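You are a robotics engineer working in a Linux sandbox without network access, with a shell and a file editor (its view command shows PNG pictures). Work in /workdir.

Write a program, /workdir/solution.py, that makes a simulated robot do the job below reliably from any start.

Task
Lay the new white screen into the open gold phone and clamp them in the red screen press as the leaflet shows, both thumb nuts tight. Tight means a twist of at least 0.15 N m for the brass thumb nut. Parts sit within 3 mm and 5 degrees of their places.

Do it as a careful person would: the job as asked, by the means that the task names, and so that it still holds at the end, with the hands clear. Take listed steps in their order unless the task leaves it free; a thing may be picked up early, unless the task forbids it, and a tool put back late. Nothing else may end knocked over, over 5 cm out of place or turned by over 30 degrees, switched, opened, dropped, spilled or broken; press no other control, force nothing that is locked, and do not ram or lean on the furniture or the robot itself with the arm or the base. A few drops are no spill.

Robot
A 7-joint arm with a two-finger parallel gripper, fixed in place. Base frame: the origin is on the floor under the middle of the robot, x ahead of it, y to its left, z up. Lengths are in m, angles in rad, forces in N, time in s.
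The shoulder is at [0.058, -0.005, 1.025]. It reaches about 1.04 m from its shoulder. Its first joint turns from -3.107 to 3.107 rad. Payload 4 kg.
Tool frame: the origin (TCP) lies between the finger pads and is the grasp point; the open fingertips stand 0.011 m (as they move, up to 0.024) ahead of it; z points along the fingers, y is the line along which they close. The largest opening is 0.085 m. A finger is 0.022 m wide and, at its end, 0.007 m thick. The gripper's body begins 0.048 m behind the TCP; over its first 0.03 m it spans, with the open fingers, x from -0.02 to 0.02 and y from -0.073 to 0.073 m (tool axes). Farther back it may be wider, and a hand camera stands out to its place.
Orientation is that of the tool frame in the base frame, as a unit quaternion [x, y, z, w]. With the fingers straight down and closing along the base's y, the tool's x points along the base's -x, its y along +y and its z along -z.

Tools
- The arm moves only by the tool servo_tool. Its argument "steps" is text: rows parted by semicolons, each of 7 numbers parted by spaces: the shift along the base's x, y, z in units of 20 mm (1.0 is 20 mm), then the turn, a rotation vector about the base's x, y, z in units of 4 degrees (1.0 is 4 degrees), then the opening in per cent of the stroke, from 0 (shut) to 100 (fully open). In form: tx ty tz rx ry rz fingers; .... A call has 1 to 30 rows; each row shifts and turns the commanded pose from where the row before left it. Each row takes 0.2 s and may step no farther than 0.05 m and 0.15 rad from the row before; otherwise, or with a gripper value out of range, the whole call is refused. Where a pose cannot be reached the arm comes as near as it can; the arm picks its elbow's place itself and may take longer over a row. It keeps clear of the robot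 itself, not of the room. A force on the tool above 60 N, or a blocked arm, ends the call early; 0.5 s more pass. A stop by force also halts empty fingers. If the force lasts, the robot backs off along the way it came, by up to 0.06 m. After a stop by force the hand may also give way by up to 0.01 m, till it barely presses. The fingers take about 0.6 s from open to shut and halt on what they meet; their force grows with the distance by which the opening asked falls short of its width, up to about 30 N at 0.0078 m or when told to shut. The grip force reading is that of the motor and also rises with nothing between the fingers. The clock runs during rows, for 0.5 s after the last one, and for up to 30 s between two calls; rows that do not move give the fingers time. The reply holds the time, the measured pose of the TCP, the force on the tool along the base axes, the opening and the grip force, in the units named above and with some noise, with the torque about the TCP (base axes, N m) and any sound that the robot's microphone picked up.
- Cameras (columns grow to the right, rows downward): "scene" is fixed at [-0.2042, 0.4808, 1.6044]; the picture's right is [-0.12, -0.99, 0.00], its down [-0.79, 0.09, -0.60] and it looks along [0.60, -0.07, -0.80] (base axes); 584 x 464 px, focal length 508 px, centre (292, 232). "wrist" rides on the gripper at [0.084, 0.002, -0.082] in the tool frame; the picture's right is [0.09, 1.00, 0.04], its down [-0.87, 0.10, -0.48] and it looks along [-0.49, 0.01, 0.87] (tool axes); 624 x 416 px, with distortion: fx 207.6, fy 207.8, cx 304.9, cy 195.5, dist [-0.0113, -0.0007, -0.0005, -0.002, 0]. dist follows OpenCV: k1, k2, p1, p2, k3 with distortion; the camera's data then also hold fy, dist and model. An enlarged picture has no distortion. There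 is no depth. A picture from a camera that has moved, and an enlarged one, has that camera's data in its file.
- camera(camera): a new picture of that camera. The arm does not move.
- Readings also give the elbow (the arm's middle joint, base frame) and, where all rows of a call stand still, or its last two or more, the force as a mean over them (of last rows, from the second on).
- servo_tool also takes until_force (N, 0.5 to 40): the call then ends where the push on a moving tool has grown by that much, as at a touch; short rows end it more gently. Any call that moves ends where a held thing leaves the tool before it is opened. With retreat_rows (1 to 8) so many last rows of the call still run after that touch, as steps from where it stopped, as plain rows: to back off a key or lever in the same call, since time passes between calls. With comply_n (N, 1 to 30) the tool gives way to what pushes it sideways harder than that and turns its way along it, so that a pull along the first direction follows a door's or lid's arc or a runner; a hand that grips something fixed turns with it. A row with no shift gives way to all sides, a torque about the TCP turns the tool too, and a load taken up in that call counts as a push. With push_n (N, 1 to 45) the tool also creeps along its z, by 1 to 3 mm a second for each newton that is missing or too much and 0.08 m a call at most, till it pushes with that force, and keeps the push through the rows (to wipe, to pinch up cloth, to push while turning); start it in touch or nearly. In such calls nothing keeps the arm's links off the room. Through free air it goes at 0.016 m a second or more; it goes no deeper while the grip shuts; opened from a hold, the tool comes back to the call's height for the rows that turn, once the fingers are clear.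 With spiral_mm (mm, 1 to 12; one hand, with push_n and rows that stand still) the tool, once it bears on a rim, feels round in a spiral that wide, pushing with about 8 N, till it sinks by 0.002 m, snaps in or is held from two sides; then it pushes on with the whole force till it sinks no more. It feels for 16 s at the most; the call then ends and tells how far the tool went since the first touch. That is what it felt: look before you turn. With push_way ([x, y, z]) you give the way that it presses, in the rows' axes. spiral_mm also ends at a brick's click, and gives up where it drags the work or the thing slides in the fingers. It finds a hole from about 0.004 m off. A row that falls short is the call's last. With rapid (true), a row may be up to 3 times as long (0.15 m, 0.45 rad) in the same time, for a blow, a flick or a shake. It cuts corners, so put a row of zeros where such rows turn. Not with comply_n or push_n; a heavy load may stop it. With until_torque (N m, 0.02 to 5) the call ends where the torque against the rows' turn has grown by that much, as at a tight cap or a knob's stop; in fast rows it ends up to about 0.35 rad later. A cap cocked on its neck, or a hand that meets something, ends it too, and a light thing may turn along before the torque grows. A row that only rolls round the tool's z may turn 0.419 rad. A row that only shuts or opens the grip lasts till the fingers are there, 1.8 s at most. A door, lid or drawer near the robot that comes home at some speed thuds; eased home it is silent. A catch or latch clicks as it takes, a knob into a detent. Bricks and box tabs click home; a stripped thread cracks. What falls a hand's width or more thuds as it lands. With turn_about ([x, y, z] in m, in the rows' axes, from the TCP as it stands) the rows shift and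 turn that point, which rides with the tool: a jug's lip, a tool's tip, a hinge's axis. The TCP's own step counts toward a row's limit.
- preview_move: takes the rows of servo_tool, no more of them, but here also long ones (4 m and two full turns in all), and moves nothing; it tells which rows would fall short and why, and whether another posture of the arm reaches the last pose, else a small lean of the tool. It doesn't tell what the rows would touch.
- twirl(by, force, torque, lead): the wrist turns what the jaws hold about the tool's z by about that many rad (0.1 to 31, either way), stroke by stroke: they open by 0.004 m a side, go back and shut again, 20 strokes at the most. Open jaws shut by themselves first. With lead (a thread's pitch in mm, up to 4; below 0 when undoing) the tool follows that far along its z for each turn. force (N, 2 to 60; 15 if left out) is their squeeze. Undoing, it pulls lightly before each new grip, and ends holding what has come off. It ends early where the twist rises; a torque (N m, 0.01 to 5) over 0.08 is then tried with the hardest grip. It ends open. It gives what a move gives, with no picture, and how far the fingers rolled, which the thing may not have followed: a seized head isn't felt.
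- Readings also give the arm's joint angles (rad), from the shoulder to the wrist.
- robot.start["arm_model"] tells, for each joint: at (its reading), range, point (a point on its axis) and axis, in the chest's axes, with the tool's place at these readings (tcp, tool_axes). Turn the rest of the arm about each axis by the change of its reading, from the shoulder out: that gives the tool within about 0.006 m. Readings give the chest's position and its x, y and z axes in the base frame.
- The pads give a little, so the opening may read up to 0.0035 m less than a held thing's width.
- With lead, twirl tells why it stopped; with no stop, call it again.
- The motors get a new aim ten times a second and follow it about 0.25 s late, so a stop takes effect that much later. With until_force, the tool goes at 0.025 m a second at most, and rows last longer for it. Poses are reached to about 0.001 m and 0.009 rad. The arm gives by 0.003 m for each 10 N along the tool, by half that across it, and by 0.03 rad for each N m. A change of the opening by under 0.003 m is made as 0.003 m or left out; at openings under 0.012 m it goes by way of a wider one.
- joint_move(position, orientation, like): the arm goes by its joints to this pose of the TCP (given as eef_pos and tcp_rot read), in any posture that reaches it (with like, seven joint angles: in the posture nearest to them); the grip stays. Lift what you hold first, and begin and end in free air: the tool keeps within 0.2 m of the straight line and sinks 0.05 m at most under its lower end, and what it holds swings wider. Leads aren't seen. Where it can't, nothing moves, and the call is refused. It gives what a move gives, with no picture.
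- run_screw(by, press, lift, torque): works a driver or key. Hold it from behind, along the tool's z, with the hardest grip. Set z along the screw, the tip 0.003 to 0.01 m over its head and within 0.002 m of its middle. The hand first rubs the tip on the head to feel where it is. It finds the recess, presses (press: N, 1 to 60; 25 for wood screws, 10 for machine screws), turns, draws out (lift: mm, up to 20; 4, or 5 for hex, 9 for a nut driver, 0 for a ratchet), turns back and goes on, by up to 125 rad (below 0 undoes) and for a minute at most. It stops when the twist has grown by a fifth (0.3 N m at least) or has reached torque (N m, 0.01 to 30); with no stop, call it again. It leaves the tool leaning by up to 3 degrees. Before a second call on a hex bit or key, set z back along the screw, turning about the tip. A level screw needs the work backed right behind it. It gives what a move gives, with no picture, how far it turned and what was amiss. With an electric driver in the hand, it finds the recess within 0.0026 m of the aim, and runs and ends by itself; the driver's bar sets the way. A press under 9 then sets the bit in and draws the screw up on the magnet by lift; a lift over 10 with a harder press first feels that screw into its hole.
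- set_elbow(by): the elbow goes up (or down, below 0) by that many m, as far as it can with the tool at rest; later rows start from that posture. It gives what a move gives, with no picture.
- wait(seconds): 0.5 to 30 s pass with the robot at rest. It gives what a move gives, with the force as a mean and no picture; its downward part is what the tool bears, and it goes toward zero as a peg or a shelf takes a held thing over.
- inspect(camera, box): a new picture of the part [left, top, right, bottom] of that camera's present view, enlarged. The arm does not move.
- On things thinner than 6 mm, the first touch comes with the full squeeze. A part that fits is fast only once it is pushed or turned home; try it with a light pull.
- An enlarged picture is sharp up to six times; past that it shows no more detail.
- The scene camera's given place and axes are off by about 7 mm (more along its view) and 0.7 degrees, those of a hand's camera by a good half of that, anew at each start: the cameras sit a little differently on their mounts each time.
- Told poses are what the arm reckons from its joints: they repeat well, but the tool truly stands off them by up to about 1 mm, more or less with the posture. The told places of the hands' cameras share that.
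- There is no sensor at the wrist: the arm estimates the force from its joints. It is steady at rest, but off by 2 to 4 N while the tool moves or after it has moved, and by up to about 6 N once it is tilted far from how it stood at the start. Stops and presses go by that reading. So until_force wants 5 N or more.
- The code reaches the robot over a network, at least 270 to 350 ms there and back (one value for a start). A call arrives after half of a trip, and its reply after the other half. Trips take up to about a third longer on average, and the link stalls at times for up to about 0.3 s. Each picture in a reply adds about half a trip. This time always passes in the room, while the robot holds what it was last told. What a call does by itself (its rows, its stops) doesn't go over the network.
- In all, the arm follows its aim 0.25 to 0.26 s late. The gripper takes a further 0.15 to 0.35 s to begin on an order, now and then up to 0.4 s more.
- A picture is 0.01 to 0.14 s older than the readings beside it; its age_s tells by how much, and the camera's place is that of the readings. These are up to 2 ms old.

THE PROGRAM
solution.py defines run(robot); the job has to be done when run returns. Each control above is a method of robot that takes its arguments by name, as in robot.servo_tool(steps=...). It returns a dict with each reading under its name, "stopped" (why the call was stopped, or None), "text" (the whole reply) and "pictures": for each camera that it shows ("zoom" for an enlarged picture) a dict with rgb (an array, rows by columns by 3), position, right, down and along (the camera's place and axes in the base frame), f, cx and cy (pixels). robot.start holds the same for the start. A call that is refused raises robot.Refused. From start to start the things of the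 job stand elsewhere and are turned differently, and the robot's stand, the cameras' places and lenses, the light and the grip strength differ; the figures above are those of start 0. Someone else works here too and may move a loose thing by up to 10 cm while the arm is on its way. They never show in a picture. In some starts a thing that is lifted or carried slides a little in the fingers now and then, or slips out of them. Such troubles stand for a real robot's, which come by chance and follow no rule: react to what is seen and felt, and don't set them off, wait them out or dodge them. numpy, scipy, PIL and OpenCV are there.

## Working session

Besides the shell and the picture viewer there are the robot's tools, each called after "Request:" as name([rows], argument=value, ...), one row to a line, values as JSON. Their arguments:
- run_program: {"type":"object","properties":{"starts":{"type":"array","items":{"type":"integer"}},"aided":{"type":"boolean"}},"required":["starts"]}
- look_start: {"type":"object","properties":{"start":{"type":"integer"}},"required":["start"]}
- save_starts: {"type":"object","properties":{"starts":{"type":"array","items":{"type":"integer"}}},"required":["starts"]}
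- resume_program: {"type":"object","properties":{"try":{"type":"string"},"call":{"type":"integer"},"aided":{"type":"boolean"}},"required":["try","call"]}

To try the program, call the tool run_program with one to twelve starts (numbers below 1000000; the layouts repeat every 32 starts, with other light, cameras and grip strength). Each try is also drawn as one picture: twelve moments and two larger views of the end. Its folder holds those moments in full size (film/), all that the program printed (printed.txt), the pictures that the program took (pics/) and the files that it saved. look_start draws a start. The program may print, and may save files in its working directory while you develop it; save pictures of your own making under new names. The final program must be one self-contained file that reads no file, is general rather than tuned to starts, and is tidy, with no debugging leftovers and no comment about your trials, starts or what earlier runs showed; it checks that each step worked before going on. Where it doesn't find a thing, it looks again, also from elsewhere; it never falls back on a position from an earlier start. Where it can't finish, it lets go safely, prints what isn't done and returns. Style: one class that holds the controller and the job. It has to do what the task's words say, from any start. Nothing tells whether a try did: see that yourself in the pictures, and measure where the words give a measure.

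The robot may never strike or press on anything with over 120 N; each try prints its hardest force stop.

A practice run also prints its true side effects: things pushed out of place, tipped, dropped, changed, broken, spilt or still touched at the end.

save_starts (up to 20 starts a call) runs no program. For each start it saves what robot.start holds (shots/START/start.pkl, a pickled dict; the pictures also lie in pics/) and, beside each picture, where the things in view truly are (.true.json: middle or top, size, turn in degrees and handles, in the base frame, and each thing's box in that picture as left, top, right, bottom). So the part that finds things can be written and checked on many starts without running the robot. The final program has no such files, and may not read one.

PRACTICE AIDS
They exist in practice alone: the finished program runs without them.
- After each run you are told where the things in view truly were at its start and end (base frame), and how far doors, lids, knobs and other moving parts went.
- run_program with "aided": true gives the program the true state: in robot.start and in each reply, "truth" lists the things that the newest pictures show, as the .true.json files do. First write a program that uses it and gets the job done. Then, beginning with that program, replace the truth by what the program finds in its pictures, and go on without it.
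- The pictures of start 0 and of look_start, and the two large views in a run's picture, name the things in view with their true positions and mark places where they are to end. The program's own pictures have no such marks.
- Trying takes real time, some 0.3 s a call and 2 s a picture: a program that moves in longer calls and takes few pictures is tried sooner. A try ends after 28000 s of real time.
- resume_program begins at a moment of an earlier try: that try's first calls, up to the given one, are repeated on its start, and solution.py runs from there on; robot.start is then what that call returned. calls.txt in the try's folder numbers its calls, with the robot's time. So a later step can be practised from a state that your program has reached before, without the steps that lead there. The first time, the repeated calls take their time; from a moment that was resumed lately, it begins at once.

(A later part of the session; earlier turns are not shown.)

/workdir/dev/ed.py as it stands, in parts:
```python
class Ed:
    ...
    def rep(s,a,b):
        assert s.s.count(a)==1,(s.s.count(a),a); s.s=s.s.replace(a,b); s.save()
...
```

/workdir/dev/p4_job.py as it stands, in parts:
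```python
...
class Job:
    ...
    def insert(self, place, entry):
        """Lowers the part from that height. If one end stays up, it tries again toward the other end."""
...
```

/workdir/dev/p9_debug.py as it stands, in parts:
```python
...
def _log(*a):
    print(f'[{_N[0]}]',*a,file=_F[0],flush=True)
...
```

```bash
cd /workdir; cat dev/p9_debug.py dev/x0.py dev/x1.py dev/x2.py dev/ed.py dev/show.py dev/util.py; ls runs/027_start1
```

```text
# ======================================================================= development appendix
import pickle as _pk, traceback as _tb, time as _time
np.set_printoptions(suppress=True, precision=1, linewidth=200)
_F=[None]; _V=[]; _N=[0]; _T={}
def _log(*a):
    print(f'[{_N[0]}]',*a,file=_F[0],flush=True)
def _s(F): return as_step(F)*[1e3,1e3,1e3,57.3,57.3,57.3]
def _rel(j,F):
    L=inverse(j.press)@F; l=lean_of(L[:3,2]); return np.r_[L[:3,3]*1e3,l[:2]/DEG,yaw_of(pose(lean=-l)@L)/DEG]
class _R:
    def __init__(s,r): s.r=r; s.start=r.start; s.Refused=r.Refused
    def __getattr__(s,n):
        def f(**k):
            o=getattr(s.r,n)(**k); _N[0]+=1
            if 'eef_pos' in o:
                print(f"      .{_N[0]} {n} {({a:b for a,b in k.items() if a!='steps'}) or ''} t{o['clock']} p{np.array(o['eef_pos'])*1e3} F{o['wrist_force']} M{o['moment']} w{o['width']*1e3:.1f} g{o['grip_force']} j7 {o['joint angles'][6]}",file=_F[0])
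                extra=[l for l in o['text'].split('\n') if l.split(':')[0] not in('clock','eef_pos','tcp_rot','wrist_force','moment','width','grip_force','joint angles','elbow','chest position','chest axes',"joints allow a turn about the tool's z of")]
                if (o['stopped'] and 'as much as was asked' not in o['stopped']) or n!='servo_tool' or 'sound' in o['text'] or 'heard' in o['text']: _log('   >',' / '.join(extra).replace("the force on the tool changed by as much as was asked; the commanded pose now lies on the row's line, as far along as the tool got",'force')[:500],'|',o['stopped'] if n!='servo_tool' else '')
            return o
        return f
def _wrap(name,after):
    orig=getattr(Job,name)
    def f(j,*a,**k):
        if name in('lay_next','tighten','put','let_go','push_flat'): _T[_N[0]]=_pk.dumps({a:b for a,b in vars(j).items() if a not in('robot','reading')}); _log('--',name,PLAN[len(j.laid)][0] if name=='lay_next' else '') if name!='put' else 0
        try: o=orig(j,*a,**k)
        except Exception as e:
            if not getattr(e,'seen',0): _log('FAIL',name,e if isinstance(e,RuntimeError) else _tb.format_exc()); e.seen=1
            raise
        t=after(j,o,*a,**k)
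        if t is not None: _log(name,*t)
        return o
    setattr(Job,name,f)
def _keep(j,v,*a,**k):
    _V.append(dict(n=_N[0],rgb=v.rgb.astype(np.uint8),pose=v.pose.copy(),f=v.f,centre=v.centre,free=v.free,press=j.press,scale=j.scale,tool=j.tool,w=j.reading['width'],fits=[]))
def _it(j,i):
    if i is None: return 'None'
    _V[-1]['fits'].append((i.part.kind,i.pose)); return f'{i.part.kind} {_rel(j,i.pose)} q{i.share:.2f}'
def _held(j,o):
    F=j.tool@j.held.pose; _V[-1]['fits'].append((j.held.part.kind,F)); v=SimpleNamespace(**_V[-1]); v.rgb=v.rgb.astype(np.float32)
    L=inverse(pose(z=fingertip(j.reading['width']))@FINGERS_DOWN)@j.held.pose; l=lean_of(L[:3,2])
    return j.held.part.kind,np.r_[L[:3,3]*1e3,l[:2]/DEG,yaw_of(pose(lean=-l)@L)/DEG],f"q{sighting([v],j.held.part,F).share:.2f} w{j.reading['width']*1e3:.1f}/{j.held.part.size[1]*1e3:.1f}"
_wrap('look',_keep)
_wrap('measure_press',lambda j,o:([_rel(j,b)[:2] for b in j.bottles],_s(j.correction),j.press[:3,3]*1e3,round(yaw_of(j.press)/DEG,2),round(j.scale,4)))
_wrap('adjust',lambda j,o,m:([round(float(np.mean(abs(x.error)<3*x.slack)),2) for x in m],) if len(m)==6 else None)
def _cp(j,o,place):
    v=SimpleNamespace(**_V[-1]); v.rgb=v.rgb.astype(np.float32); part=scaled('press',j.scale)
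    F,_=fit([v],part.outline,v.press,(0.01,0.01,1e-6,1e-6,1e-6,0.05),5*MM); _V[-1]['fits'].append(('press',F))
    return _rel(SimpleNamespace(press=v.press),F)[[0,1,5]],f'd{apart(F@inverse(v.press)@place,place)*1e3:.1f}',[round(float(fit([v],part.outline[part.outline[:,a]!=0],F,[.001]*6,MM)[1]),2) for a in (3,4)],'MOVED'*(not np.allclose(v.press,j.press))
_wrap('check_press',_cp)
def _tn(j,o,nut,a): _V[-1]['fits'].append(('nut',nut.pose)); return _rel(j,nut.pose),f'gap {j.gap_under(nut)*1e3:.1f}',o
_wrap('turn_nut',_tn)
_wrap('survey',lambda j,o,*a,**k:(a,*['\n        '+_it(j,i) for i in j.loose]))
_wrap('measure',lambda j,o,*a,**k:(_it(j,o[0]),))
_wrap('measure_held',_held)
_wrap('feel',lambda j,o,*a,**k:(_rel(j,j.tool@j.held.pose),o,j.reading['wrist_force']) if j.held else None)
_wrap('rub',lambda j,o,*a,**k:(_rel(j,j.tool@j.held.pose),j.reading['wrist_force']))
for _n in ('lay_next','approach','push_flat','pick','put','tighten','let_go','travel','move'): _wrap(_n,lambda *a,**k:None)
def run(robot):
    _F[0]=open('dbg.txt','w'); t0=_time.process_time(); j=Job(_R(robot))
    try: j.run()
    except Exception: _log(_tb.format_exc()); print(_tb.format_exc()[-90:])
    _log('END',j.reading['clock'],'cpu',round(_time.process_time()-t0)); _F[0].close(); _pk.dump(_V,open('views.pkl','wb')); _T[_N[0]]=_pk.dumps({a:b for a,b in vars(j).items() if a not in('robot','reading')}); _pk.dump(_T,open('states.pkl','wb'))
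def _load(j,name,n): vars(j).update(_pk.loads(_pk.load(open(f'/workdir/runs/{name}/states.pkl','rb'))[n])); _N[0]=n
_init=Job.__init__
def _i(j,r):
    if 'wrist' not in r.start['pictures']: r.start['pictures']['wrist']=r.r.camera(camera='wrist')['pictures']['wrist']
    if 'eef_pos' not in r.start: r.start.update({k:v for k,v in r.r.wait(seconds=.5).items() if k!='pictures'})
    _init(j,r)
Job.__init__=_i
def _x(j):
    r=j.robot; sc=view_of(r.start['pictures']['scene'],np.eye(4)); j.press=np.eye(4)
    at=np.array([.27,.37,.98]); d=at-sc.pose[:3,3]; d/=np.linalg.norm(d)
    up=UP-d*d[2]; up/=np.linalg.norm(up)
    for yaw in (0,90,150):
        T=pose(*at,np.arctan2(d[1],d[0])+yaw*DEG,lean_of(up))@FINGERS_DOWN
        j.opening=.04; j.move(T,pace=.03)
        c=project(sc,carried(j.tool,[0,0,-.1])); box=[int(x) for x in (c[0]-125,c[1]-100,c[0]+125,c[1]+100)]
        v=view_of(r.inspect(camera='scene',box=[max(0,x) for x in box])['pictures']['zoom'],np.eye(4)); _keep(j,v); _V[-1]['mount']=j.mount
Job.run=_x
def _nt(j): j.tight=True
Job.tighten=_nt
class Ed:
    def __init__(s,f): s.f=f'/workdir/dev/{f}.py'; s.s=open(s.f).read()
    def rep(s,a,b):
        assert s.s.count(a)==1,(s.s.count(a),a); s.s=s.s.replace(a,b); s.save()
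    def cut(s,a,b,new=''):
        i=s.s.index(a); j=s.s.index(b,i+1) if b else len(s.s); s.s=s.s[:i]+new+s.s[j:]; s.save()
    def save(s): open(s.f,'w').write(s.s)
import sys; sys.path.insert(0,'/workdir/dev')
from util import *
ims=[]
for a in sys.argv[1:]:
    if 'start' in a: V=pickle.load(open(glob.glob(f'runs/{a}/views.pkl')[-1],'rb')); continue
    for d in V:
        if str(d['n'])!=a: continue
        v=SimpleNamespace(**d); v.rgb=v.rgb.astype(np.float32); im=overlay(v,None,None)
        for kind,F in d['fits'] if 'raw' not in sys.argv else []:
            uv=(project(v,carried(F,showing(v,scaled(kind,v.scale).edges,F)[:,:3]))+.5)*2-.5
            for p in uv: cv2.circle(im,tuple(int(x) for x in np.clip(p*16,-1e6,1e6)),28,(255,0,255),-1,cv2.LINE_AA,4)
        cv2.putText(im,str(d['n']),(10,40),0,1.3,(255,255,0),3); ims.append(im)
mont(ims,n=min(len(ims),2 if len(ims) in(2,4) else 3),size=(936,621) if len(ims)==1 else (624,414) if len(ims) in(2,4) else (500,332))
import pickle,cv2,numpy as np,glob
np.set_printoptions(suppress=True,precision=2,linewidth=200)
def mont(ims,name='v/a.png',n=3,size=(624,416)):
    a=[cv2.resize(np.clip(i,0,255).astype(np.uint8)[:,:,::-1],size,interpolation=cv2.INTER_AREA) for i in ims]
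    while len(a)%n: a.append(0*a[0])
    cv2.imwrite(name,np.vstack([np.hstack(a[i:i+n]) for i in range(0,len(a),n)]))
import os
for f in ('p1_geo','p2_parts','p3_vision'): exec(compile(open(f'/workdir/dev/{f}.py').read(),f,'exec'))
def overlay(view,edges,T,S=2,crop=True,gain=None,pad=25):
    g=gain or min(3,235/np.percentile(view.rgb,99))
    im=cv2.resize(np.clip(view.rgb*g,0,255).astype(np.uint8),None,fx=S,fy=S,interpolation=cv2.INTER_CUBIC)
    cs,_=cv2.findContours(cv2.resize(1-view.free,None,fx=S,fy=S),cv2.RETR_LIST,cv2.CHAIN_APPROX_SIMPLE); cv2.drawContours(im,cs,-1,(0,128,255),1)
    if T is None: return im
    uv=(project(view,carried(T,showing(view,edges,T)[:,:3]))+.5)*S-.5
    for p in uv: cv2.circle(im,tuple(int(x) for x in np.clip(p*16,-1e6,1e6)),20,(255,0,255),-1,cv2.LINE_AA,4)
    return im
def tpose(t): return pose(*t['centre'][:2],t['foot_top_z'][1],t['yaw']*DEG)
def groups(edges):
    """straight runs / rings, for residual statistics (model mm)"""
    key=[]
    for e in edges:
        if abs(e[3])>.99999 and (np.abs(edges[:,0]-e[0])+np.abs(edges[:,3]-e[3])<1e-6).sum()>6: key.append(f'x{e[0]:.1f}z{e[2]:.1f}s{e[9]:.0f},{e[10]:.0f}')
        elif abs(e[4])>.99999 and (np.abs(edges[:,1]-e[1])+np.abs(edges[:,4]-e[4])<1e-6).sum()>6: key.append(f'y{abs(e[1]):.1f}z{e[2]:.1f}s{e[9]:.0f},{e[10]:.0f}')
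        else: key.append(f'ring c{e[6]:.1f} x{round(e[0]/40)*40} s{e[9]:.0f},{e[10]:.0f} '+('x+' if e[3]>.7 else 'x-' if e[3]<-.7 else 'y'))
    return np.array(key)
def offsets(v,kind,k,F,S,reach=.0012):
    e=scaled(kind,k).edges; m=match_edges(v,e,F,reach); vis=np.isin(np.arange(len(e)),showing(v,np.c_[e,np.arange(len(e))],F)[:,-1])
    idx=np.where(vis&in_sight(v,project(v,carried(F,e[:,:3]))))[0]
    r=misfit(m,F); m.points=m.points+e[idx,3:6]*1e-4; d=-r/(misfit(m,F)-r)*.1/k
    key=groups(SHAPES[kind]['edges'])[idx]
    for g in set(key):
        ok=(key==g)&(m.weight>.3)
        if ok.sum()>2: S.setdefault(g,[]).append(np.median(d[ok]))
calls.txt
dbg.txt
film
film.png
pics
printed.txt
solution.py
states.pkl
views.pkl
```

```bash
cd /workdir; for s in 1 3 6 12 31; do echo "== $s"; awk '/-- lay_next pad/{f=1} /-- lay_next plate/{f=0} f' runs/027_start$s/dbg.txt | grep -v '^      \.' ; done; cat runs/027_start1/printed.txt | tail -40
```

```text
== 1
[86] -- lay_next pad
[88] measure pad [143.9 -16.1   2.1   0.4  -0.  104.7] q0.95
[90] measure pad [144.  -16.4   2.1   0.6   0.2 104.6] q1.00
[96] measure_held pad [-0.9  0.5  5.3 -0.   0.4  0.1] q1.00 w43.3/43.7
[98] measure_held pad [-1.4 -0.1  5.   0.1  0.4 -0.1] q1.00 w43.3/43.7
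[100] measure_held pad [-1.1  0.4  4.9  0.2  0.4  0.1] q1.00 w43.3/43.7
[102] check_press [ 0.  -0.1  0. ] d0.1 [1.0, 1.0] 
[104] feel [ -0.7   0.2  19.9  -0.2  -0.  180. ] False [1.2, 0.7, 4.1]
[105] measure_held pad [-0.7  0.2  5.9 -0.  -0.5  0.1] q0.96 w43.7/43.7
[108] measure pad [-1.3  0.6 21.2 -0.1  0.9  0.3] q0.96
== 3
[106] -- lay_next pad
[108] measure pad [146.5 -45.9   1.2  -0.1   0.3  99.9] q1.00
[110] measure pad [146.8 -45.9   1.2  -0.1   0.3  99.9] q1.00
[116] measure_held pad [-0.4 -0.3  6.2 -0.5 -0.1 -0.1] q1.00 w48.4/48.4
[118] measure_held pad [-0.7 -0.2  6.6 -0.5 -0.1 -0.1] q1.00 w48.4/48.4
[120] check_press [ 0.   0.1 -0. ] d0.1 [1.0, 1.0] 
[122] feel [  0.4   0.4  23.7  -0.1  -0.1 179.9] True [-1.1, 0.1, 0.9]
[123] measure_held pad [-0.3 -0.2  6.7 -0.5 -0.2 -0.1] q1.00 w48.4/48.4
[126] measure pad [-1.  -0.1 23.9  0.2 -0.1 -0.1] q0.99
== 6
[113] -- lay_next pad
[115] measure pad [147.6 -43.3   1.3   0.7  -0.4  82.3] q1.00
[117] measure pad [147.6 -43.5   1.5   0.7  -0.2  82.3] q1.00
[123] measure_held pad [-0.7  0.1  7.1  0.2 -0.1  0.2] q1.00 w49.2/49.2
[125] measure_held pad [-0.9 -0.1  7.1  0.6 -0.1  0.2] q0.98 w49.2/49.2
[127] check_press [ 0.1 -0.   0. ] d0.1 [1.0, 1.0] 
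[129] feel [-0.2 -0.  23.1  0.2 -0.1 -0.3] False [-1.4, -1.5, 5.7]
[130] measure_held pad [-0.6 -0.2  7.9  0.5 -0.8  0. ] q0.88 w49.2/49.2
[133] measure pad [ 0.4 -0.2 23.4 -0.  -0.7 -0.3] q0.95
== 12
[170] -- lay_next pad
[172] measure pad [-248.7  -19.5    1.7   -0.1   -0.1   80.5] q1.00
[174] measure pad [-249.   -19.7    1.8    0.1   -0.    80.5] q1.00
[180] measure_held pad [-3.2  0.2  5.5 -0.3  3.8  0.1] q1.00 w49.7/49.7
[182] measure_held pad [-2.7  0.3  6.1 -0.4  3.8  0.1] q0.95 w49.7/49.7
[184] measure_held pad [-2.9  0.5  5.6 -0.2  3.8  0.1] q0.95 w49.7/49.7
[186] check_press [-0.1  0.3 -0. ] d0.3 [1.0, 1.0] 
[188] feel [  -0.7    1.    23.1    0.1    0.1 -179.8] False [-1.3, -1.4, 4.7]
[189] measure_held pad [-3.2  0.1  5.8 -0.   3.5  0.1] q0.98 w49.7/49.7
[192] measure pad [-0.9  0.9 23.9 -0.1  0.4  0.4] q0.89
== 31
[93] -- lay_next pad
[95] measure pad [-241.2  -29.     1.4    0.6   -0.1   80.9] q1.00
[97] measure pad [-241.3  -29.2    1.5    0.5    0.2   80.9] q1.00
[103] measure_held pad [0.1 0.1 7.7 0.1 0.  0. ] q0.99 w48.8/48.8
[105] measure_held pad [ 0.4 -0.   8.1  0.3  0.1 -0.2] q0.98 w48.8/48.8
[107] check_press [ 0.1  0.1 -0. ] d0.1 [0.85, 1.0] 
[109] feel [ 0.3  0.6 24.1 -0.   0.2  0.1] True [-0.1, -1.1, 2.0]
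[110] measure_held pad [ 0.3 -0.   8.2  0.5 -1.  -0.4] q0.92 w48.8/48.8
[113] measure pad [  0.4   0.6  24.3   0.2  -0.8 179.9] q0.95
Done: all parts are in the press and both nuts are tight.
```

```bash
cd /workdir; ls runs/027_start1/pics | tail -5; ls runs/027_start1/film; tail -3 runs/027_start1/calls.txt | cut -c1-300; ls shots | head -50 | tr '\n' ' '; ls shots/1 shots/1/pics; cat shots/1/pics/*scene.true.json | head -c 3000
```

```text
267_zoom.png
271_zoom.json
271_zoom.png
275_zoom.json
275_zoom.png
00_0s.png
01_21s.png
02_42s.png
03_67s.png
04_97s.png
05_114s.png
06_147s.png
07_173s.png
08_217s.png
09_271s.png
10_320s.png
11_388s.png
236 383.9 s servo_tool
237 384.3 s inspect
238 387.6 s servo_tool
0 1 10 11 12 13 14 15 16 17 18 19 2 20 21 22 23 24 25 26 27 28 29 3 30 31 36 4 41 48 49 5 6 68 7 73 8 80 81 9 shots/1:
pics
start.pkl

shots/1/pics:
000_scene.json
000_scene.png
000_scene.true.json
000_wrist.json
000_wrist.png
000_wrist.true.json
{"time_s": 0.0, "things": [{"name": "green silicone mould", "centre": [0.308, 0.571, 0.781], "size": [0.122, 0.055, 0.009], "yaw": 46.0, "tilt": 0, "foot_top_z": [0.776, 0.785], "box": [170, 275, 244, 337]}, {"name": "open gold phone", "centre": [0.582, 0.31, 0.779], "size": [0.11, 0.051, 0.007], "yaw": 68.0, "tilt": 0, "foot_top_z": [0.776, 0.783], "box": [334, 187, 396, 219]}, {"name": "new white screen", "centre": [0.19, 0.69, 0.777], "size": [0.108, 0.048, 0.002], "yaw": 69.0, "tilt": 0, "foot_top_z": [0.776, 0.778], "box": [73, 340, 152, 389]}, {"name": "blue foam pad", "centre": [0.527, 0.376, 0.78], "size": [0.11, 0.051, 0.007], "yaw": 60.0, "tilt": 0, "foot_top_z": [0.776, 0.784], "box": [300, 202, 363, 239]}, {"name": "silver pressure plate", "centre": [0.252, 0.628, 0.779], "size": [0.114, 0.052, 0.006], "yaw": 61.0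, "tilt": 0, "foot_top_z": [0.776, 0.782], "box": [124, 305, 203, 359]}, {"name": "yellow cross bar", "centre": [0.373, 0.425, 0.78], "size": [0.178, 0.022, 0.007], "yaw": -44.0, "tilt": 0, "foot_top_z": [0.776, 0.783], "box": [255, 249, 343, 311]}, {"name": "white washer", "centre": [0.65, 0.294, 0.778], "size": [0.021, 0.021, 0.005], "yaw": 148.0, "tilt": 0, "foot_top_z": [0.776, 0.781], "box": [367, 178, 377, 186]}, {"name": "white washer", "centre": [0.68, 0.261, 0.778], "size": [0.021, 0.021, 0.005], "yaw": 150.0, "tilt": 0, "foot_top_z": [0.776, 0.781], "box": [382, 170, 393, 178]}, {"name": "brass thumb nut", "centre": [0.591, 0.212, 0.776], "size": [0.026, 0.026, 0.013], "yaw": 75.0, "tilt": 0, "foot_top_z": [0.769, 0.782], "box": [410, 196, 424, 208]}, {"name": "brass thumb nut", "centre": [0.719, 0.283, 0.776], "size": [0.026, 0.026, 0.013], "yaw": 141.0, "tilt": 0, "foot_top_z": [0.769, 0.782], "box": [369, 158, 382, 168]}, {"name": "water bottle cap", "centre": [0.816, 0.297, 0.93], "size": [0.038, 0.037, 0.016], "yaw": -62.0, "tilt": 0, "foot_top_z": [0.922, 0.938], "box": [363, 65, 382, 81]}, {"name": "water bottle", "centre": [0.816, 0.297, 0.849], "size": [0.068, 0.068, 0.172], "yaw": -62.0, "tilt": 0, "foot_top_z": [0.763, 0.935], "box": [351, 78, 387, 151]}]}
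```

```bash
cd /workdir; for s in 1 3; do echo "== $s"; awk '/-- lay_next plate/{f=1} /-- lay_next washer/{f=0} f' runs/027_start$s/dbg.txt | grep -v '^      \.' ; done; python3 dev/show.py 027_start1 105 108 027_start3 123 126
```

```text
== 1
[108] -- lay_next plate
[110] measure plate [-229.   -27.5    0.2   -0.1   -0.   105.2] q1.00
[112] measure plate [-228.9  -27.4    0.4   -0.1    0.   105.2] q1.00
[118] measure_held plate [ 0.   0.4  5.2 -0.  -0.   0.1] q1.00 w52.5/52.4
[120] measure_held plate [ 0.2 -0.   4.5  0.2 -0.2 -0.1] q0.99 w52.5/52.4
[122] measure_held plate [ 0.3 -0.1  4.7  0.  -0.2 -0. ] q1.00 w52.5/52.4
[124] check_press [-0.1  0.1  0. ] d0.1 [1.0, 0.83] 
[126] feel [  -0.3    0.4   25.9    0.     0.  -179.7] False [0.3, 1.8, 4.7]
[127] measure_held plate [ 0.1  0.1  4.6  0.1 -0.   0. ] q1.00 w52.5/52.4
[130] measure plate [  -0.     0.3   26.3   -0.2   -0.  -179.6] q1.00
[130] -- lay_next bar
[132] measure bar [  0.  -88.3   2.1  -0.1   0.3 180. ] q1.00
[134] measure bar [  -0.2  -88.2    2.2   -0.1    0.3 -180. ] q1.00
[140] measure_held bar [0.2 0.  6.2 0.2 0.1 0.1] q1.00 w22.5/22.4
[142] measure_held bar [ 0.3  0.1  6.1  0.2  0.4 -0. ] q0.88 w22.5/22.4
[144] check_press [-0.3 -0.2  0. ] d0.4 [0.44, 1.0] 
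[146] feel [   0.4   -0.    56.2    0.2    0.2 -179.6] False [-0.4, 0.9, -0.3]
[147] measure_held bar [ 0.3  0.3  6.1  0.2  0.5 -0. ] q0.93 w22.5/22.4
[148] feel [  0.1   0.1  33.2   0.   -0.2 179.9] False [-0.7, 1.4, 2.3]
[151] measure bar [ -0.1   0.2  33.   -0.   -0.4 179.9] q0.94
== 3
[126] -- lay_next plate
[128] measure plate [240.  -30.1  -1.4   0.1   0.   86.4] q1.00
[130] measure plate [240.2 -30.   -1.1   0.2  -0.1  86.4] q1.00
[136] measure_held plate [-0.2  0.   6.4  0.  -0.1 -0.1] q0.97 w57.3/57.3
[137]    > stopped in row 17: the held thing left the tool; the commanded pose is now the measured one | 
[137] FAIL move it slipped from the fingers
[137] -- let_go 
[139] -- lay_next plate
[145] survey (None,) 
        washer [304.3   7.9   0.2   3.2  -1.    0. ] q1.00 
        nut [ 306.2 -126.1   -1.9    0.3   -0.3   16.6] q1.00 
        nut [ 139.7 -131.5   -6.1   -0.5    0.9   10.4] q1.00 
        plate [ 36.1 -74.    7.2  -0.3   0.1  11. ] q1.00 
        washer [347.8  11.8  -0.5   3.5  -1.8  -0. ] q0.98
[147] measure plate [  35.3  -74.3    6.6   -0.2    0.2 -169. ] q1.00
[149] measure plate [  35.4  -74.3    7.    -0.2    0.2 -169. ] q1.00
[154]    > stopped in row 4: the held thing left the tool; the commanded pose is now the measured one | 
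[154] FAIL move it slipped from the fingers
[154] -- let_go 
[156] -- lay_next plate
[162] survey (None,) 
        washer [304.4   8.4  -0.3   2.4  -1.2  -0. ] q1.00 
        nut [ 306.2 -125.8   -2.1    0.2    0.    16.3] q1.00 
        nut [ 140.1 -131.1   -5.5   -0.4    0.7   10.7] q1.00 
        plate [ 36.  -74.7   7.3  -0.3   0.2  10.2] q1.00 
        washer [348.2  12.6  -2.3   4.5  -3.3  -0. ] q0.95
[164] measure plate [  35.2  -75.2    6.7   -0.1    0.2 -169.8] q1.00
[166] measure plate [  35.2  -74.9    6.7   -0.2    0.3 -169.8] q1.00
[172] measure_held plate [  4.4   0.    4.   -0.    8.1 179.8] q0.99 w57.3/57.3
[174] measure pad [-1.3 -0.1 24.6 -0.8  0.5  0.2] q1.00
[176] measure_held plate [  4.8  -0.3   4.3  -0.2   8.1 179.9] q0.97 w57.3/57.3
[178] check_press [-0.  -0.2  0. ] d0.2 [0.83, 0.83] 
[180] feel [   0.     0.4   28.6    0.     0.1 -179.9] False [0.9, -0.2, 2.7]
[181] measure_held plate [  4.7   0.2   4.   -0.2   8.2 179.8] q1.00 w57.3/57.3
[184] measure plate [   0.1    0.7   29.1    0.1    0.1 -179.9] q1.00
[184] -- lay_next bar
[190] survey (None,) 
        bar [ 12.  -89.    1.7  -0.5   0.4 176. ] q1.00 
        nut [ 139.3 -131.5   -5.    -2.    -1.  -141.9] q1.00 
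        washer [304.2   7.7   0.2   2.4  -1.    0. ] q1.00 
        washer [347.5  11.5  -0.1   2.6  -2.   -0. ] q1.00 
        nut [ 306.1 -126.2   -2.     0.4    0.3   16.4] q1.00
[192] measure bar [ 12.1 -89.3   1.    0.   -0.1 176. ] q1.00
[194] measure bar [ 12.1 -89.4   0.8   0.1  -0.  176. ] q1.00
[200] measure_held bar [ -0.8   0.1   6.2   0.1   0.2 179.9] q0.95 w24.6/24.5
[202] measure_held bar [ -0.1  -0.    6.2   0.1   0.4 179.8] q0.93 w24.6/24.5
[204] check_press [ 0. -0. -0.] d0.0 [0.42, 1.0] 
[206] feel [ -0.3   0.   62.1  -0.    0.2 180. ] False [-0.4, -0.6, -0.9]
[207] measure_held bar [ -0.2   0.3   6.1   0.2   0.4 179.9] q0.98 w24.6/24.5
[208] feel [   0.     0.6   36.3    0.2    0.1 -179.8] False [-0.2, -1.0, 1.1]
[211] measure bar [  -0.1    0.5   36.6    0.3    0.3 -179.9] q1.00
```

View /workdir/v/a.png

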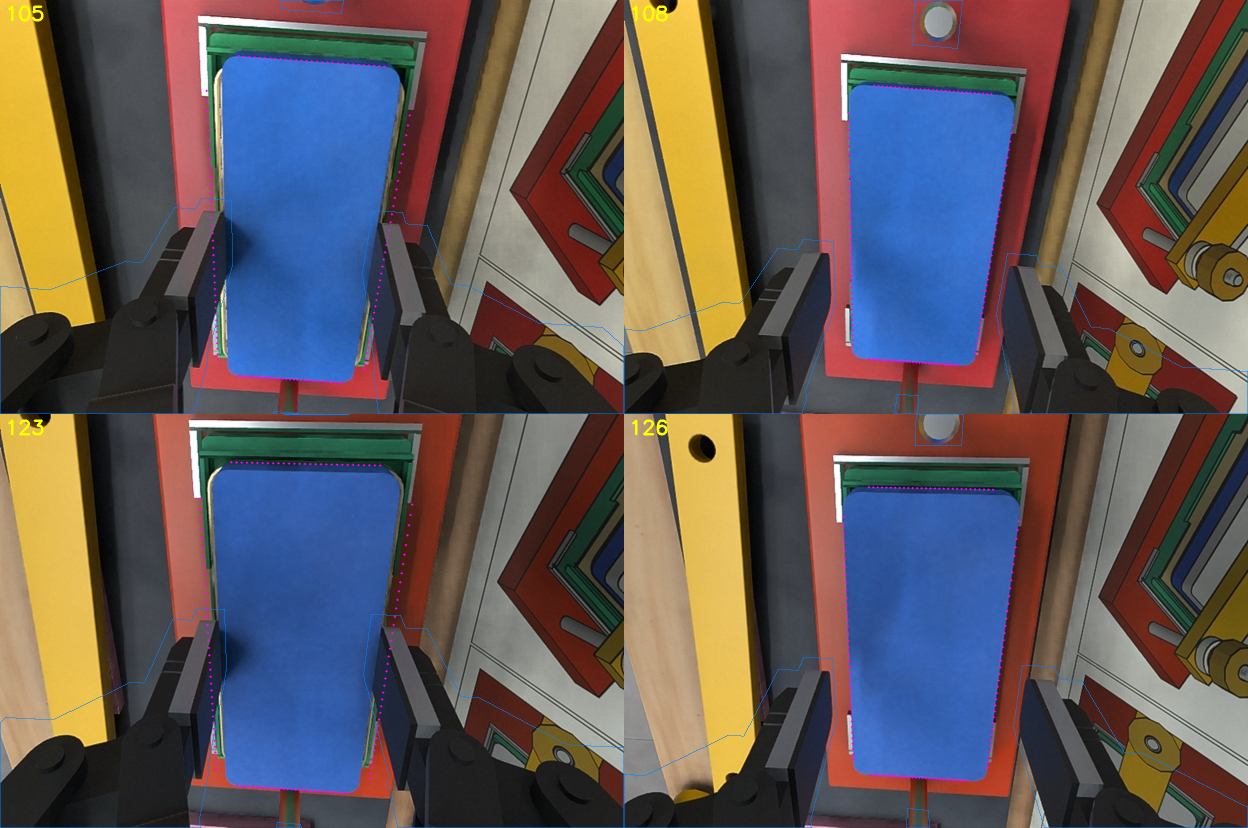

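```bash
cd /workdir; python3 - <<'E'
import sys; sys.path.insert(0,'dev')
from ed import Ed
e=Ed('p9_debug')
e.rep("""            o=getattr(s.r,n)(**k); _N[0]+=1
""","""            o=getattr(s.r,n)(**k); _N[0]+=1
            if o.get('truth'): _TR.append((_N[0],n,o['truth']))
""")
e.rep("_T={}","_T={}; _TR=[]")
e.rep("""    _log('END',""","""    if 'truth' in robot.start:
        for c in ('scene','wrist'): j.robot.camera(camera=c)
        _pk.dump(_TR,open('truth.pkl','wb'))
    _log('END',""")
E
grep -v '^      \.' runs/027_start14/dbg.txt | cut -c1-200 | head -150
```

```text
[18] adjust [0.96, 1.0, 1.0, 1.0, 0.99, 1.0]
[20] measure_press [array([417.9, 211.7])] [ 6.7 -1.1  0.4  0.1 -0.4  0.6] [648.  108.1 788.4] -83.91 0.995
[20] -- lay_next mould
[26] survey (None,) 
        phone [164.7 -32.1   1.9  -0.1   0.1 -92.6] q1.00 
        pad [247.3 -12.8   0.8   0.8  -0.7  86.1] q1.00 
        washer [308.8  11.4  -1.    2.1  -0.3  -0. ] q1.00 
        nut [310.  -91.6   2.9   0.1  -0.    3.2] q1.00 
        mould [-157.   -28.4    4.2   -0.2    0.3   90.1] q1.00 
        bar [ -0.2 -84.4   1.8  -0.4   0.    0.1] q1.00 
        plate [-244.4  -26.3   -0.5   -0.1   -0.    87. ] q1.00 
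        nut [399.7  97.8  -4.9   0.1   0.1   2.3] q0.96 
        washer [349.4  12.4  -3.2   3.5  -2.2  -0.1] q0.95 
        screen [172.6  -0.8  -8.8   2.4  -2.1  88.7] q0.73
[28] measure mould [-157.2  -28.8    3.2   -0.3   -0.    90. ] q1.00
[30] measure mould [-157.3  -29.1    2.9   -0.2    0.    90. ] q0.97
[36] measure_held mould [-0.8 -0.2 10.   0.  -0.2 -0.1] q0.99 w62.1/61.9
[38] measure_held mould [ 0.2  0.1 10.2  0.2 -0.1 -0.1] q0.98 w62.1/61.9
[40] measure_held mould [ 0.4  0.1 10.1  0.3 -0.1 -0.1] q0.97 w62.1/61.9
[42] check_press [-0.2 -0.1 -0. ] d0.2 [0.78, 0.74] 
[44] feel [  -0.1    0.    11.    -0.2   -0.  -179.9] False [-0.8, 1.0, 5.3]
[45] measure_held mould [-0.5  0.2 10.6  0.4  0.6  0. ] q0.90 w62.1/61.9
[48] measure mould [   0.6    0.    11.3   -0.3   -1.  -179.8] q0.91
[48] -- lay_next phone
[50] measure phone [164.2 -32.2   1.7  -6.4  -1.6 -91.6] q0.71
[52] measure None
[58] survey (None,) 
        pad [247.4 -12.6   0.8   0.8  -0.7  86.2] q1.00 
        washer [309.   11.6  -1.1   3.7  -0.   -0. ] q1.00 
        washer [349.1  12.1  -0.8   1.8  -1.7  -0. ] q1.00 
        nut [310.2 -91.4   3.    0.6  -0.4   3.9] q1.00 
        bar [ -0.3 -84.6   1.9  -0.4  -0.    0.1] q1.00 
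        screen [-333.2  -33.9   -3.3   -0.1    0.2   77.1] q1.00 
        plate [-244.3  -26.3   -0.8   -0.1   -0.1   87. ] q1.00 
        nut [ 399.6   97.7   -4.1   -1.3   -0.6 -163.7] q0.99 
        phone [164.9 -31.9   2.   -0.1   0.  -92.6] q1.00
[60] measure None
[66] survey (None,) 
        pad [247.2 -12.4   1.    0.8  -0.8  86.1] q1.00 
        washer [308.7  11.9  -1.4   2.9  -0.5   0. ] q1.00 
        washer [348.9  12.3  -0.8   1.2  -0.6   0.1] q1.00 
        nut [309.9 -91.3   3.    0.4  -0.3   3.4] q1.00 
        bar [ -0.  -84.7   1.8  -0.5   0.1   0.1] q1.00 
        plate [-244.8  -26.2   -0.7   -0.1   -0.1   87. ] q1.00 
        nut [399.5  97.8  -4.   -0.3   0.6   4.6] q0.90 
        screen [-332.1  -26.1   -3.5   -0.3    0.5   77.2] q0.73 
        phone [164.6 -31.8   2.1  -0.1   0.1 -92.6] q1.00
[68] measure None
[74] survey (None,) 
        pad [247.3 -12.4   0.8   0.9  -0.7  86.1] q1.00 
        washer [308.9  11.8  -1.1   3.2   0.   -0. ] q1.00 
        washer [349.1  12.3  -1.2   1.3  -1.3  -0. ] q1.00 
        nut [310.1 -91.3   3.2   0.1   0.2   3.9] q1.00 
        bar [ -0.2 -84.6   1.9  -0.5   0.    0.1] q1.00 
        plate [-244.5  -26.4   -0.6   -0.1    0.1   87. ] q1.00 
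        nut [399.1  97.2  -2.9  -0.4   0.9   5.4] q0.92 
        screen [172.6  -0.8  -8.8   2.4  -1.9  88.7] q0.74 
        phone [164.8 -31.8   2.   -0.1   0.  -92.6] q1.00
[76] measure phone [164.4 -32.2   1.4  -6.2   0.9 -93.2] q0.71
[78] measure None
[84] survey (None,) 
        pad [247.3 -12.3   1.    0.9  -0.7  86.1] q1.00 
        washer [308.8  11.9  -0.7   2.5  -0.5  -0. ] q1.00 
        washer [349.   12.4  -0.7   1.5  -1.   -0. ] q1.00 
        nut [310.1 -91.1   3.2   0.3  -0.2   3.4] q1.00 
        bar [ -0.1 -84.7   1.7  -0.5   0.1   0.1] q1.00 
        plate [-244.5  -26.6   -0.7   -0.1    0.1   87. ] q1.00 
        nut [399.9  98.6  -5.    0.   -0.    5.5] q0.93 
        screen [164.1 -34.    4.9   0.    3.1  87.4] q0.75 
        phone [164.8 -31.7   2.2   0.    0.  -92.6] q1.00
[84] FAIL approach it could not be measured
[84] -- let_go 
[86] -- lay_next phone
[92] survey (None,) 
        screen [-333.6  -34.    -3.1   -0.1    0.2   77.1] q1.00 
        plate [-244.6  -26.4   -0.6   -0.    -0.    87. ] q1.00 
        bar [ -0.1 -84.3   2.   -0.4   0.1   0.1] q1.00 
        pad [247.3 -12.7   1.    0.9  -0.7  86.2] q1.00 
        washer [308.8  11.6  -1.2   2.4  -0.1   0. ] q1.00 
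        washer [349.1  12.   -0.9   3.1  -0.3   0. ] q1.00 
        nut [310.1 -91.6   3.    0.5  -0.8   3.5] q1.00 
        nut [399.5  97.5  -3.8  -0.3   0.6   5.7] q0.92 
        phone [163.5 -33.1   1.2   0.    0.1 -92.6] q1.00
[94] measure phone [164.3 -32.1   2.   -5.8  -1.  -91.9] q0.72
[96] measure None
[102] survey (None,) 
        pad [247.3 -12.8   0.8   0.8  -0.7  86.2] q1.00 
        washer [308.8  11.4  -0.9   2.   -0.3  -0. ] q1.00 
        washer [349.   11.9  -1.    2.6  -1.2   0. ] q1.00 
        nut [310.1 -91.6   3.2   0.1   0.5   3.8] q1.00 
        bar [ -0.3 -84.8   1.8  -0.5   0.    0.1] q1.00 
        plate [-244.4  -26.3   -0.5   -0.    -0.2   87. ] q1.00 
        nut [399.7  97.8  -4.9   0.7   0.4   5.1] q0.94 
        screen [172.6  -1.1  -8.9   2.5  -2.   88.8] q0.74 
        phone [164.8 -32.2   2.   -0.1   0.1 -92.6] q1.00
[104] measure phone [164.5 -32.6   1.   -6.6   0.8 -93.3] q0.74
[106] measure None
[112] survey (None,) 
        pad [247.4 -12.7   1.    0.8  -0.8  86.2] q1.00 
        washer [308.9  11.6  -1.5   3.7  -0.4  -0. ] q1.00 
        washer [349.1  11.9  -0.6   1.4  -1.    0. ] q1.00 
        nut [310.1 -91.5   3.2   0.4  -0.5   3.3] q1.00 
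        bar [  0.  -84.7   1.7  -0.4  -0.1   0.1] q1.00 
        plate [-244.7  -26.3   -0.6   -0.1    0.    87. ] q1.00 
        nut [400.1  98.4  -5.6   0.2  -0.3  28.6] q0.92 
        screen [173.   -1.   -9.1   2.4  -2.   88.7] q0.73 
        phone [164.8 -32.1   2.   -0.1   0.  -92.6] q1.00
[114] measure phone [164.3 -32.1   2.   -5.8   0.7 -93. ] q0.72
[116] measure phone [164.1 -31.7  -0.2  -0.5  -0.  -92.5] q0.87
[122] measure_held phone [ -0.1  -0.2   6.2   0.3  -0.3 179.7] q0.94 w56.8/56.9
[124] measure mould [   1.4   -0.3   13.2   -0.1   -1.1 -179.9] q0.93
[124] FAIL lay_next the silicone mould under it has to be looked at again
[124] -- let_go 
[127] feel [164.3 -31.8   0.   -0.3   0.2 -92.6] True [0.0, -0.3, -0.7]
[129] -- lay_next mould
[131] measure mould [   0.5   -0.1   11.5   -0.3   -1.1 -179.9] q0.92
[133] measure mould [   0.6    0.1   11.4   -0.3   -1.  -179.8] q0.91
[133] -- lay_next phone
[139] survey (None,) 
        screen [-333.7  -33.8   -3.2   -0.1    0.3   77.1] q1.00 
        plate [-244.7  -26.2   -0.7   -0.1    0.    87. ] q1.00 
        bar [  0.  -84.6   1.8  -0.4   0.    0.1] q1.00 
        pad [247.3 -12.5   1.    0.9  -0.6  86.2] q1.00 
        washer [308.8  11.7  -0.8   2.8   0.4   0. ] q1.00 
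        washer [349.6  13.   -4.    4.3  -3.5   0.1] q1.00 
        nut [310.1 -91.3   3.    0.   -0.5   3.9] q1.00 
        nut [ 399.7   98.1   -4.6   -1.3   -0.3 -136.8] q0.97 
        phone [163.6 -33.4   1.    0.    0.  -92.5] q1.00
[141] measure None
[147] survey (None,) 
        pad [247.4 -12.5   0.9   0.9  -0.7  86.2] q1.00 
        washer [308.9  11.8  -1.1   2.7   0.   -0. ] q1.00 
        nut [310.1 -91.3   2.9   0.    0.4   3.8] q1.00 
        bar [ -0.3 -84.7   1.9  -0.5  -0.2   0.1] q1.00 
        screen [-333.6  -34.1   -3.2   -0.1    0.2   77.1] q1.00 
        plate [-244.6  -26.5   -0.8   -0.1   -0.1   87. ] q1.00 
        washer [349.5  12.8  -3.1   3.3  -2.4  -0. ] q0.95 
        nut [399.7  98.   -4.6  -0.3   0.1   6. ] q0.94 
        phone [164.7 -32.    2.   -0.    0.1 -92.5] q1.00
[149] measure phone [164.2 -32.4   1.9  -6.    0.8 -93. ] q0.73
[151] measure phone [164.3 -31.6   0.5  -0.    0.1 -92.6] q0.99
[157] measure_held phone [   0.2   -0.3    5.8   -0.1    0.2 -179.9] q0.94 w56.8/56.9
[159] measure_held phone [  -0.2    0.6    6.     0.3   -0.  -179.8] q1.00 w56.8/56.9
[161] measure_held phone [   0.2    0.     6.     0.2    0.1 -179.9] q1.00 w56.8/56.9
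[163] check_press [-0.3  0.1 -0. ] d0.3 [1.0, 0.82] 
[165] feel [-1.4 -0.6 15.2  0.1 -0.   0. ] True [-0.4, 0.5, 1.8]
[166] measure_held phone [   0.1    0.2    6.     0.3    0.6 -179.9] q1.00 w56.8/56.9
[169] measure phone [-1.3 -0.8 15.1 -0.2 -0.6  0. ] q1.00
[169] -- lay_next screen
[171] measure screen [-333.5  -33.6   -3.8   -0.1   -0.    77.1] q0.98
```

```bash
cd /workdir; grep -v '^      \.' runs/027_start14/dbg.txt | grep -v '^        [wnbp]' | cut -c1-200 | sed -n '/\[169\] --/,$p'; python3 dev/show.py 027_start14 50 52 60 124
```

```text
[169] -- lay_next screen
[171] measure screen [-333.5  -33.6   -3.8   -0.1   -0.    77.1] q0.98
[173] measure screen [-333.7  -33.8   -4.    -0.1    0.  -103. ] q0.98
[179] measure_held screen [ -0.7  -0.2   4.3   0.1   0.1 179.7] q1.00 w53.6/53.3
[180]    > stopped in row 10: the held thing left the tool; the commanded pose is now the measured one | 
[180] FAIL move it slipped from the fingers
[180] -- let_go 
[182] -- lay_next screen
[188] survey (None,) 
        screen [-207.6 -109.8   -4.7   11.3   11.2   75.3] q1.00 
[190] measure screen [-206.7 -109.7   -4.4   11.9   11.5   75.5] q0.97
[192] measure screen [-206.6 -109.9   -4.4   12.    11.5   75.5] q0.96
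[198] measure_held screen [ 4.  -0.4  3.5 -0.1 -7.9  0.1] q0.95 w53.6/53.3
[199]    > stopped in row 6: the held thing left the tool; the commanded pose is now the measured one | 
[199] FAIL move it slipped from the fingers
[199] -- let_go 
[201] -- lay_next screen
[207] survey (None,) 
        screen [-140.3  -97.4   -7.3    8.3    2.9   64.9] q0.90
[209] measure screen [-139.3  -97.1   -7.6    9.     2.8   65.2] q0.99
[211] measure screen [-139.1  -97.    -7.5    9.     2.8   65.2] q0.97
[217] measure_held screen [ 0.1 -0.2  3.4 -0.6 -0.2  0.6] q0.95 w53.6/53.3
[219] measure phone [ 0.1 -0.8 15.  -0.1 -0.5  0. ] q0.99
[220]    > stopped in row 8: the held thing left the tool; the commanded pose is now the measured one | 
[220] FAIL move it slipped from the fingers
[220] -- let_go 
[222] -- lay_next screen
[228] survey (None,) 
        screen [  7.6 -61.8   9.8   8.4   0.1   4.9] q0.97 
[230] measure screen [  8.4 -61.7   9.6   9.5  -0.2   4.9] q1.00
[232] measure screen [  8.3 -61.8   9.4   9.5  -0.2   4.9] q0.98
[237] FAIL move it slipped from the fingers
[237] -- let_go 
[239] -- lay_next screen
[245] survey (None,) 
        screen [  7.7 -63.4   6.1   2.3   0.3   2.5] q1.00 
[247] measure screen [   7.8  -63.1    5.5    2.4   -0.  -177.5] q1.00
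[249] measure screen [   7.7  -63.     5.4    2.5    0.  -177.5] q0.98
[251] FAIL pick the fingers do not get round it
[251] -- let_go 
[253] -- lay_next screen
[259] survey (None,) 
        screen [  7.8 -63.2   6.    2.3   0.3   2.5] q1.00 
[261] measure screen [   8.1  -63.5    5.7    2.4   -0.  -177.5] q0.98
[263] measure screen [   7.7  -63.1    5.6    2.5    0.  -177.5] q0.96
[265] FAIL pick the fingers do not get round it
[265] -- let_go 
[268] END 665.2 cpu 206
```

View /workdir/v/a.png

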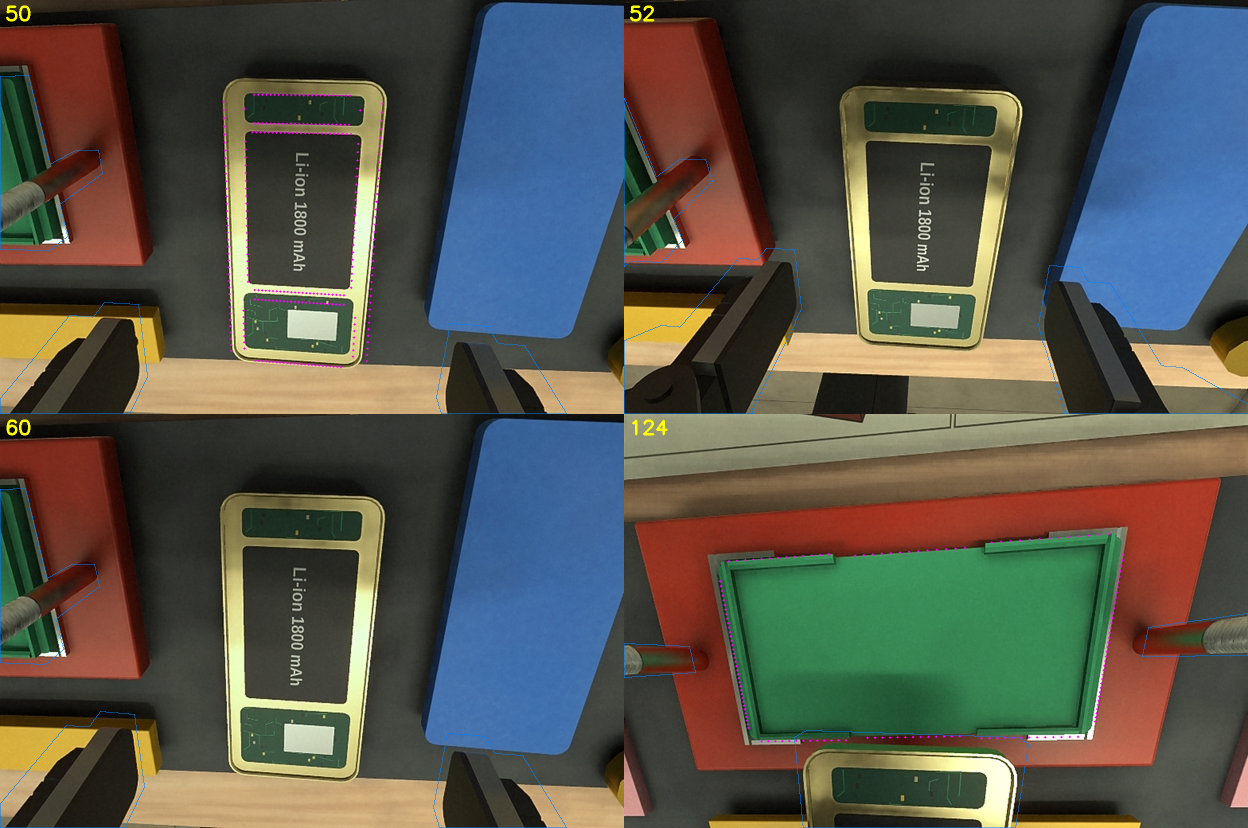

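```bash
cd /workdir; for d in runs/027_* runs/026_*; do n=$(grep -c 'slipped' $d/dbg.txt); echo "== $d $n"; grep -B7 'FAIL.*slipped' $d/dbg.txt | grep -v 'FAIL\|^--' | awk '/measure_held|stopped in row| g[0-9]/' | sed -e 's/servo_tool//; s/M\[[^]]*\]//; s/j7.*//; s/; the commanded.*//' | tail -n 20 | awk '{k[NR]=$0} /stopped in row/{print k[NR-3]; print k[NR-2]; print k[NR-1]; print $0}' | cut -c1-130; done
```

```text
== runs/027_start1 0
== runs/027_start12 2
      .109   t231.8 p[168.8 754.1 824.4] F[-2.1, 2.1, -1.4]  w52.8 g18.9 
[110] measure_held screen [-5.4 -0.2  3.4  0.  15.9  0.4] q1.00 w52.8/52.8
      .111   t235.2 p[222.5 635.8 851. ] F[-1.1, 0.1, -1.2]  w46.5 g0.1 
[111]    > stopped in row 10: the held thing left the tool
[129] measure_held screen [-0.4  0.1  4.3  0.2  0.1 -0. ] q0.96 w53.2/52.8
      .130   t273.1 p[372.1 490.3 866.9] F[-1.5, -1.6, -1.4]  w53.2 g19.6 
      .132   t276.2 p[429.1 552.2 848.5] F[-1.6, -1.1, 0.6]  w46.5 g0.1 
[132]    > stopped in row 10: the held thing left the tool
== runs/027_start14 4



[180]    > stopped in row 10: the held thing left the tool
      .197   t516.9 p[512.3 299.  820. ] F[-0.1, 0.5, 0.1]  w53.6 g22.8 
[198] measure_held screen [ 4.  -0.4  3.5 -0.1 -7.9  0.1] q0.95 w53.6/53.3
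      .199   t519.5 p[536.  203.5 841.6] F[-0.1, -1.0, 0.6]  w46.4 g0.1 
[199]    > stopped in row 6: the held thing left the tool
[217] measure_held screen [ 0.1 -0.2  3.4 -0.6 -0.2  0.6] q0.95 w53.6/53.3
      .218   t558.5 p[564.5  99.3 865. ] F[-0.9, 1.8, 0.2]  w53.6 g22.6 
      .220   t561.6 p[629.7 106.8 851.3] F[0.3, 1.4, 0.5]  w44.7 g0.2 
[220]    > stopped in row 8: the held thing left the tool
== runs/027_start2 0
== runs/027_start22 2
      .98   t199.5 p[273.5 473.7 801.7] F[3.1, 0.6, 3.5]  w55.3 g0.2 
      .99   t201.2 p[273.5 473.6 801.6] F[3.2, 0.4, 3.4]  w55.3 g11.3 
      .100   t202.9 p[273.5 473.8 821.6] F[1.4, -1.4, 1.1]  w52.2 g0.0 
[100]    > stopped in row 4: the held thing left the tool
      .201   t363.1 p[580.4 226.7 822.9] F[0.2, 1.2, 0.5]  w52.5 g27.1 
[202] measure_held plate [ 0.2 -0.4  5.2 -0.  -0.1  0.1] q1.00 w52.5/52.3
      .203   t367.0 p[415.8 291.3 856.5] F[1.5, -0.4, 1.9]  w42.7 g0.1 
[203]    > stopped in row 13: the held thing left the tool
== runs/027_start28 0
== runs/027_start3 2
      .135   t279.0 p[713.4 140.3 805. ] F[0.3, -0.1, -2.4]  w57.3 g20.2 
[136] measure_held plate [-0.2  0.   6.4  0.  -0.1 -0.1] q0.97 w57.3/57.3
      .137   t283.7 p[530.1 275.  842.5] F[-1.2, 1.5, -1.5]  w48.0 g0.0 
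[137]    > stopped in row 17: the held thing left the tool
      .152   t316.1 p[539.8 270.3 794.2] F[-1.2, -0.6, -1.1]  w58.5 g0.1 
      .153   t317.8 p[539.8 270.3 794.2] F[-1.2, -0.5, -1.0]  w57.3 g19.0 
      .154   t319.4 p[539.6 270.4 814.2] F[-0.1, 0.1, -1.4]  w48.4 g0.0 
[154]    > stopped in row 4: the held thing left the tool
== runs/027_start31 0
== runs/027_start4 0
== runs/027_start6 1
      .81   t139.6 p[363.6 548.8 809.7] F[0.4, 0.1, -1.9]  w52.8 g23.0 
[82] measure_held screen [-0.4  0.1  4.4 -0.1 -0.3  0.2] q0.94 w52.8/52.9
      .83   t145.2 p[539.6 276.8 836.4] F[0.4, -0.1, 0.1]  w46.0 g0.1 
[83]    > stopped in row 22: the held thing left the tool
== runs/027_start8 0
== runs/027_start9 0
== runs/026_start13 0
== runs/026_start17 0
== runs/026_start4 1
      .101   t185.1 p[594.1 198.5 830.3] F[-0.4, -0.7, -0.8]  w44.8 g6.6 
[102] measure_held pad [-0.8 -0.   6.3  0.1  0.1 -0. ] q1.00 w44.8/44.8
      .103   t189.9 p[493.9 313.3 892.4] F[0.3, -0.4, 0.3]  w41.4 g0.1 
[103]    > stopped in row 16: the held thing left the tool
== runs/026_start9 0
```

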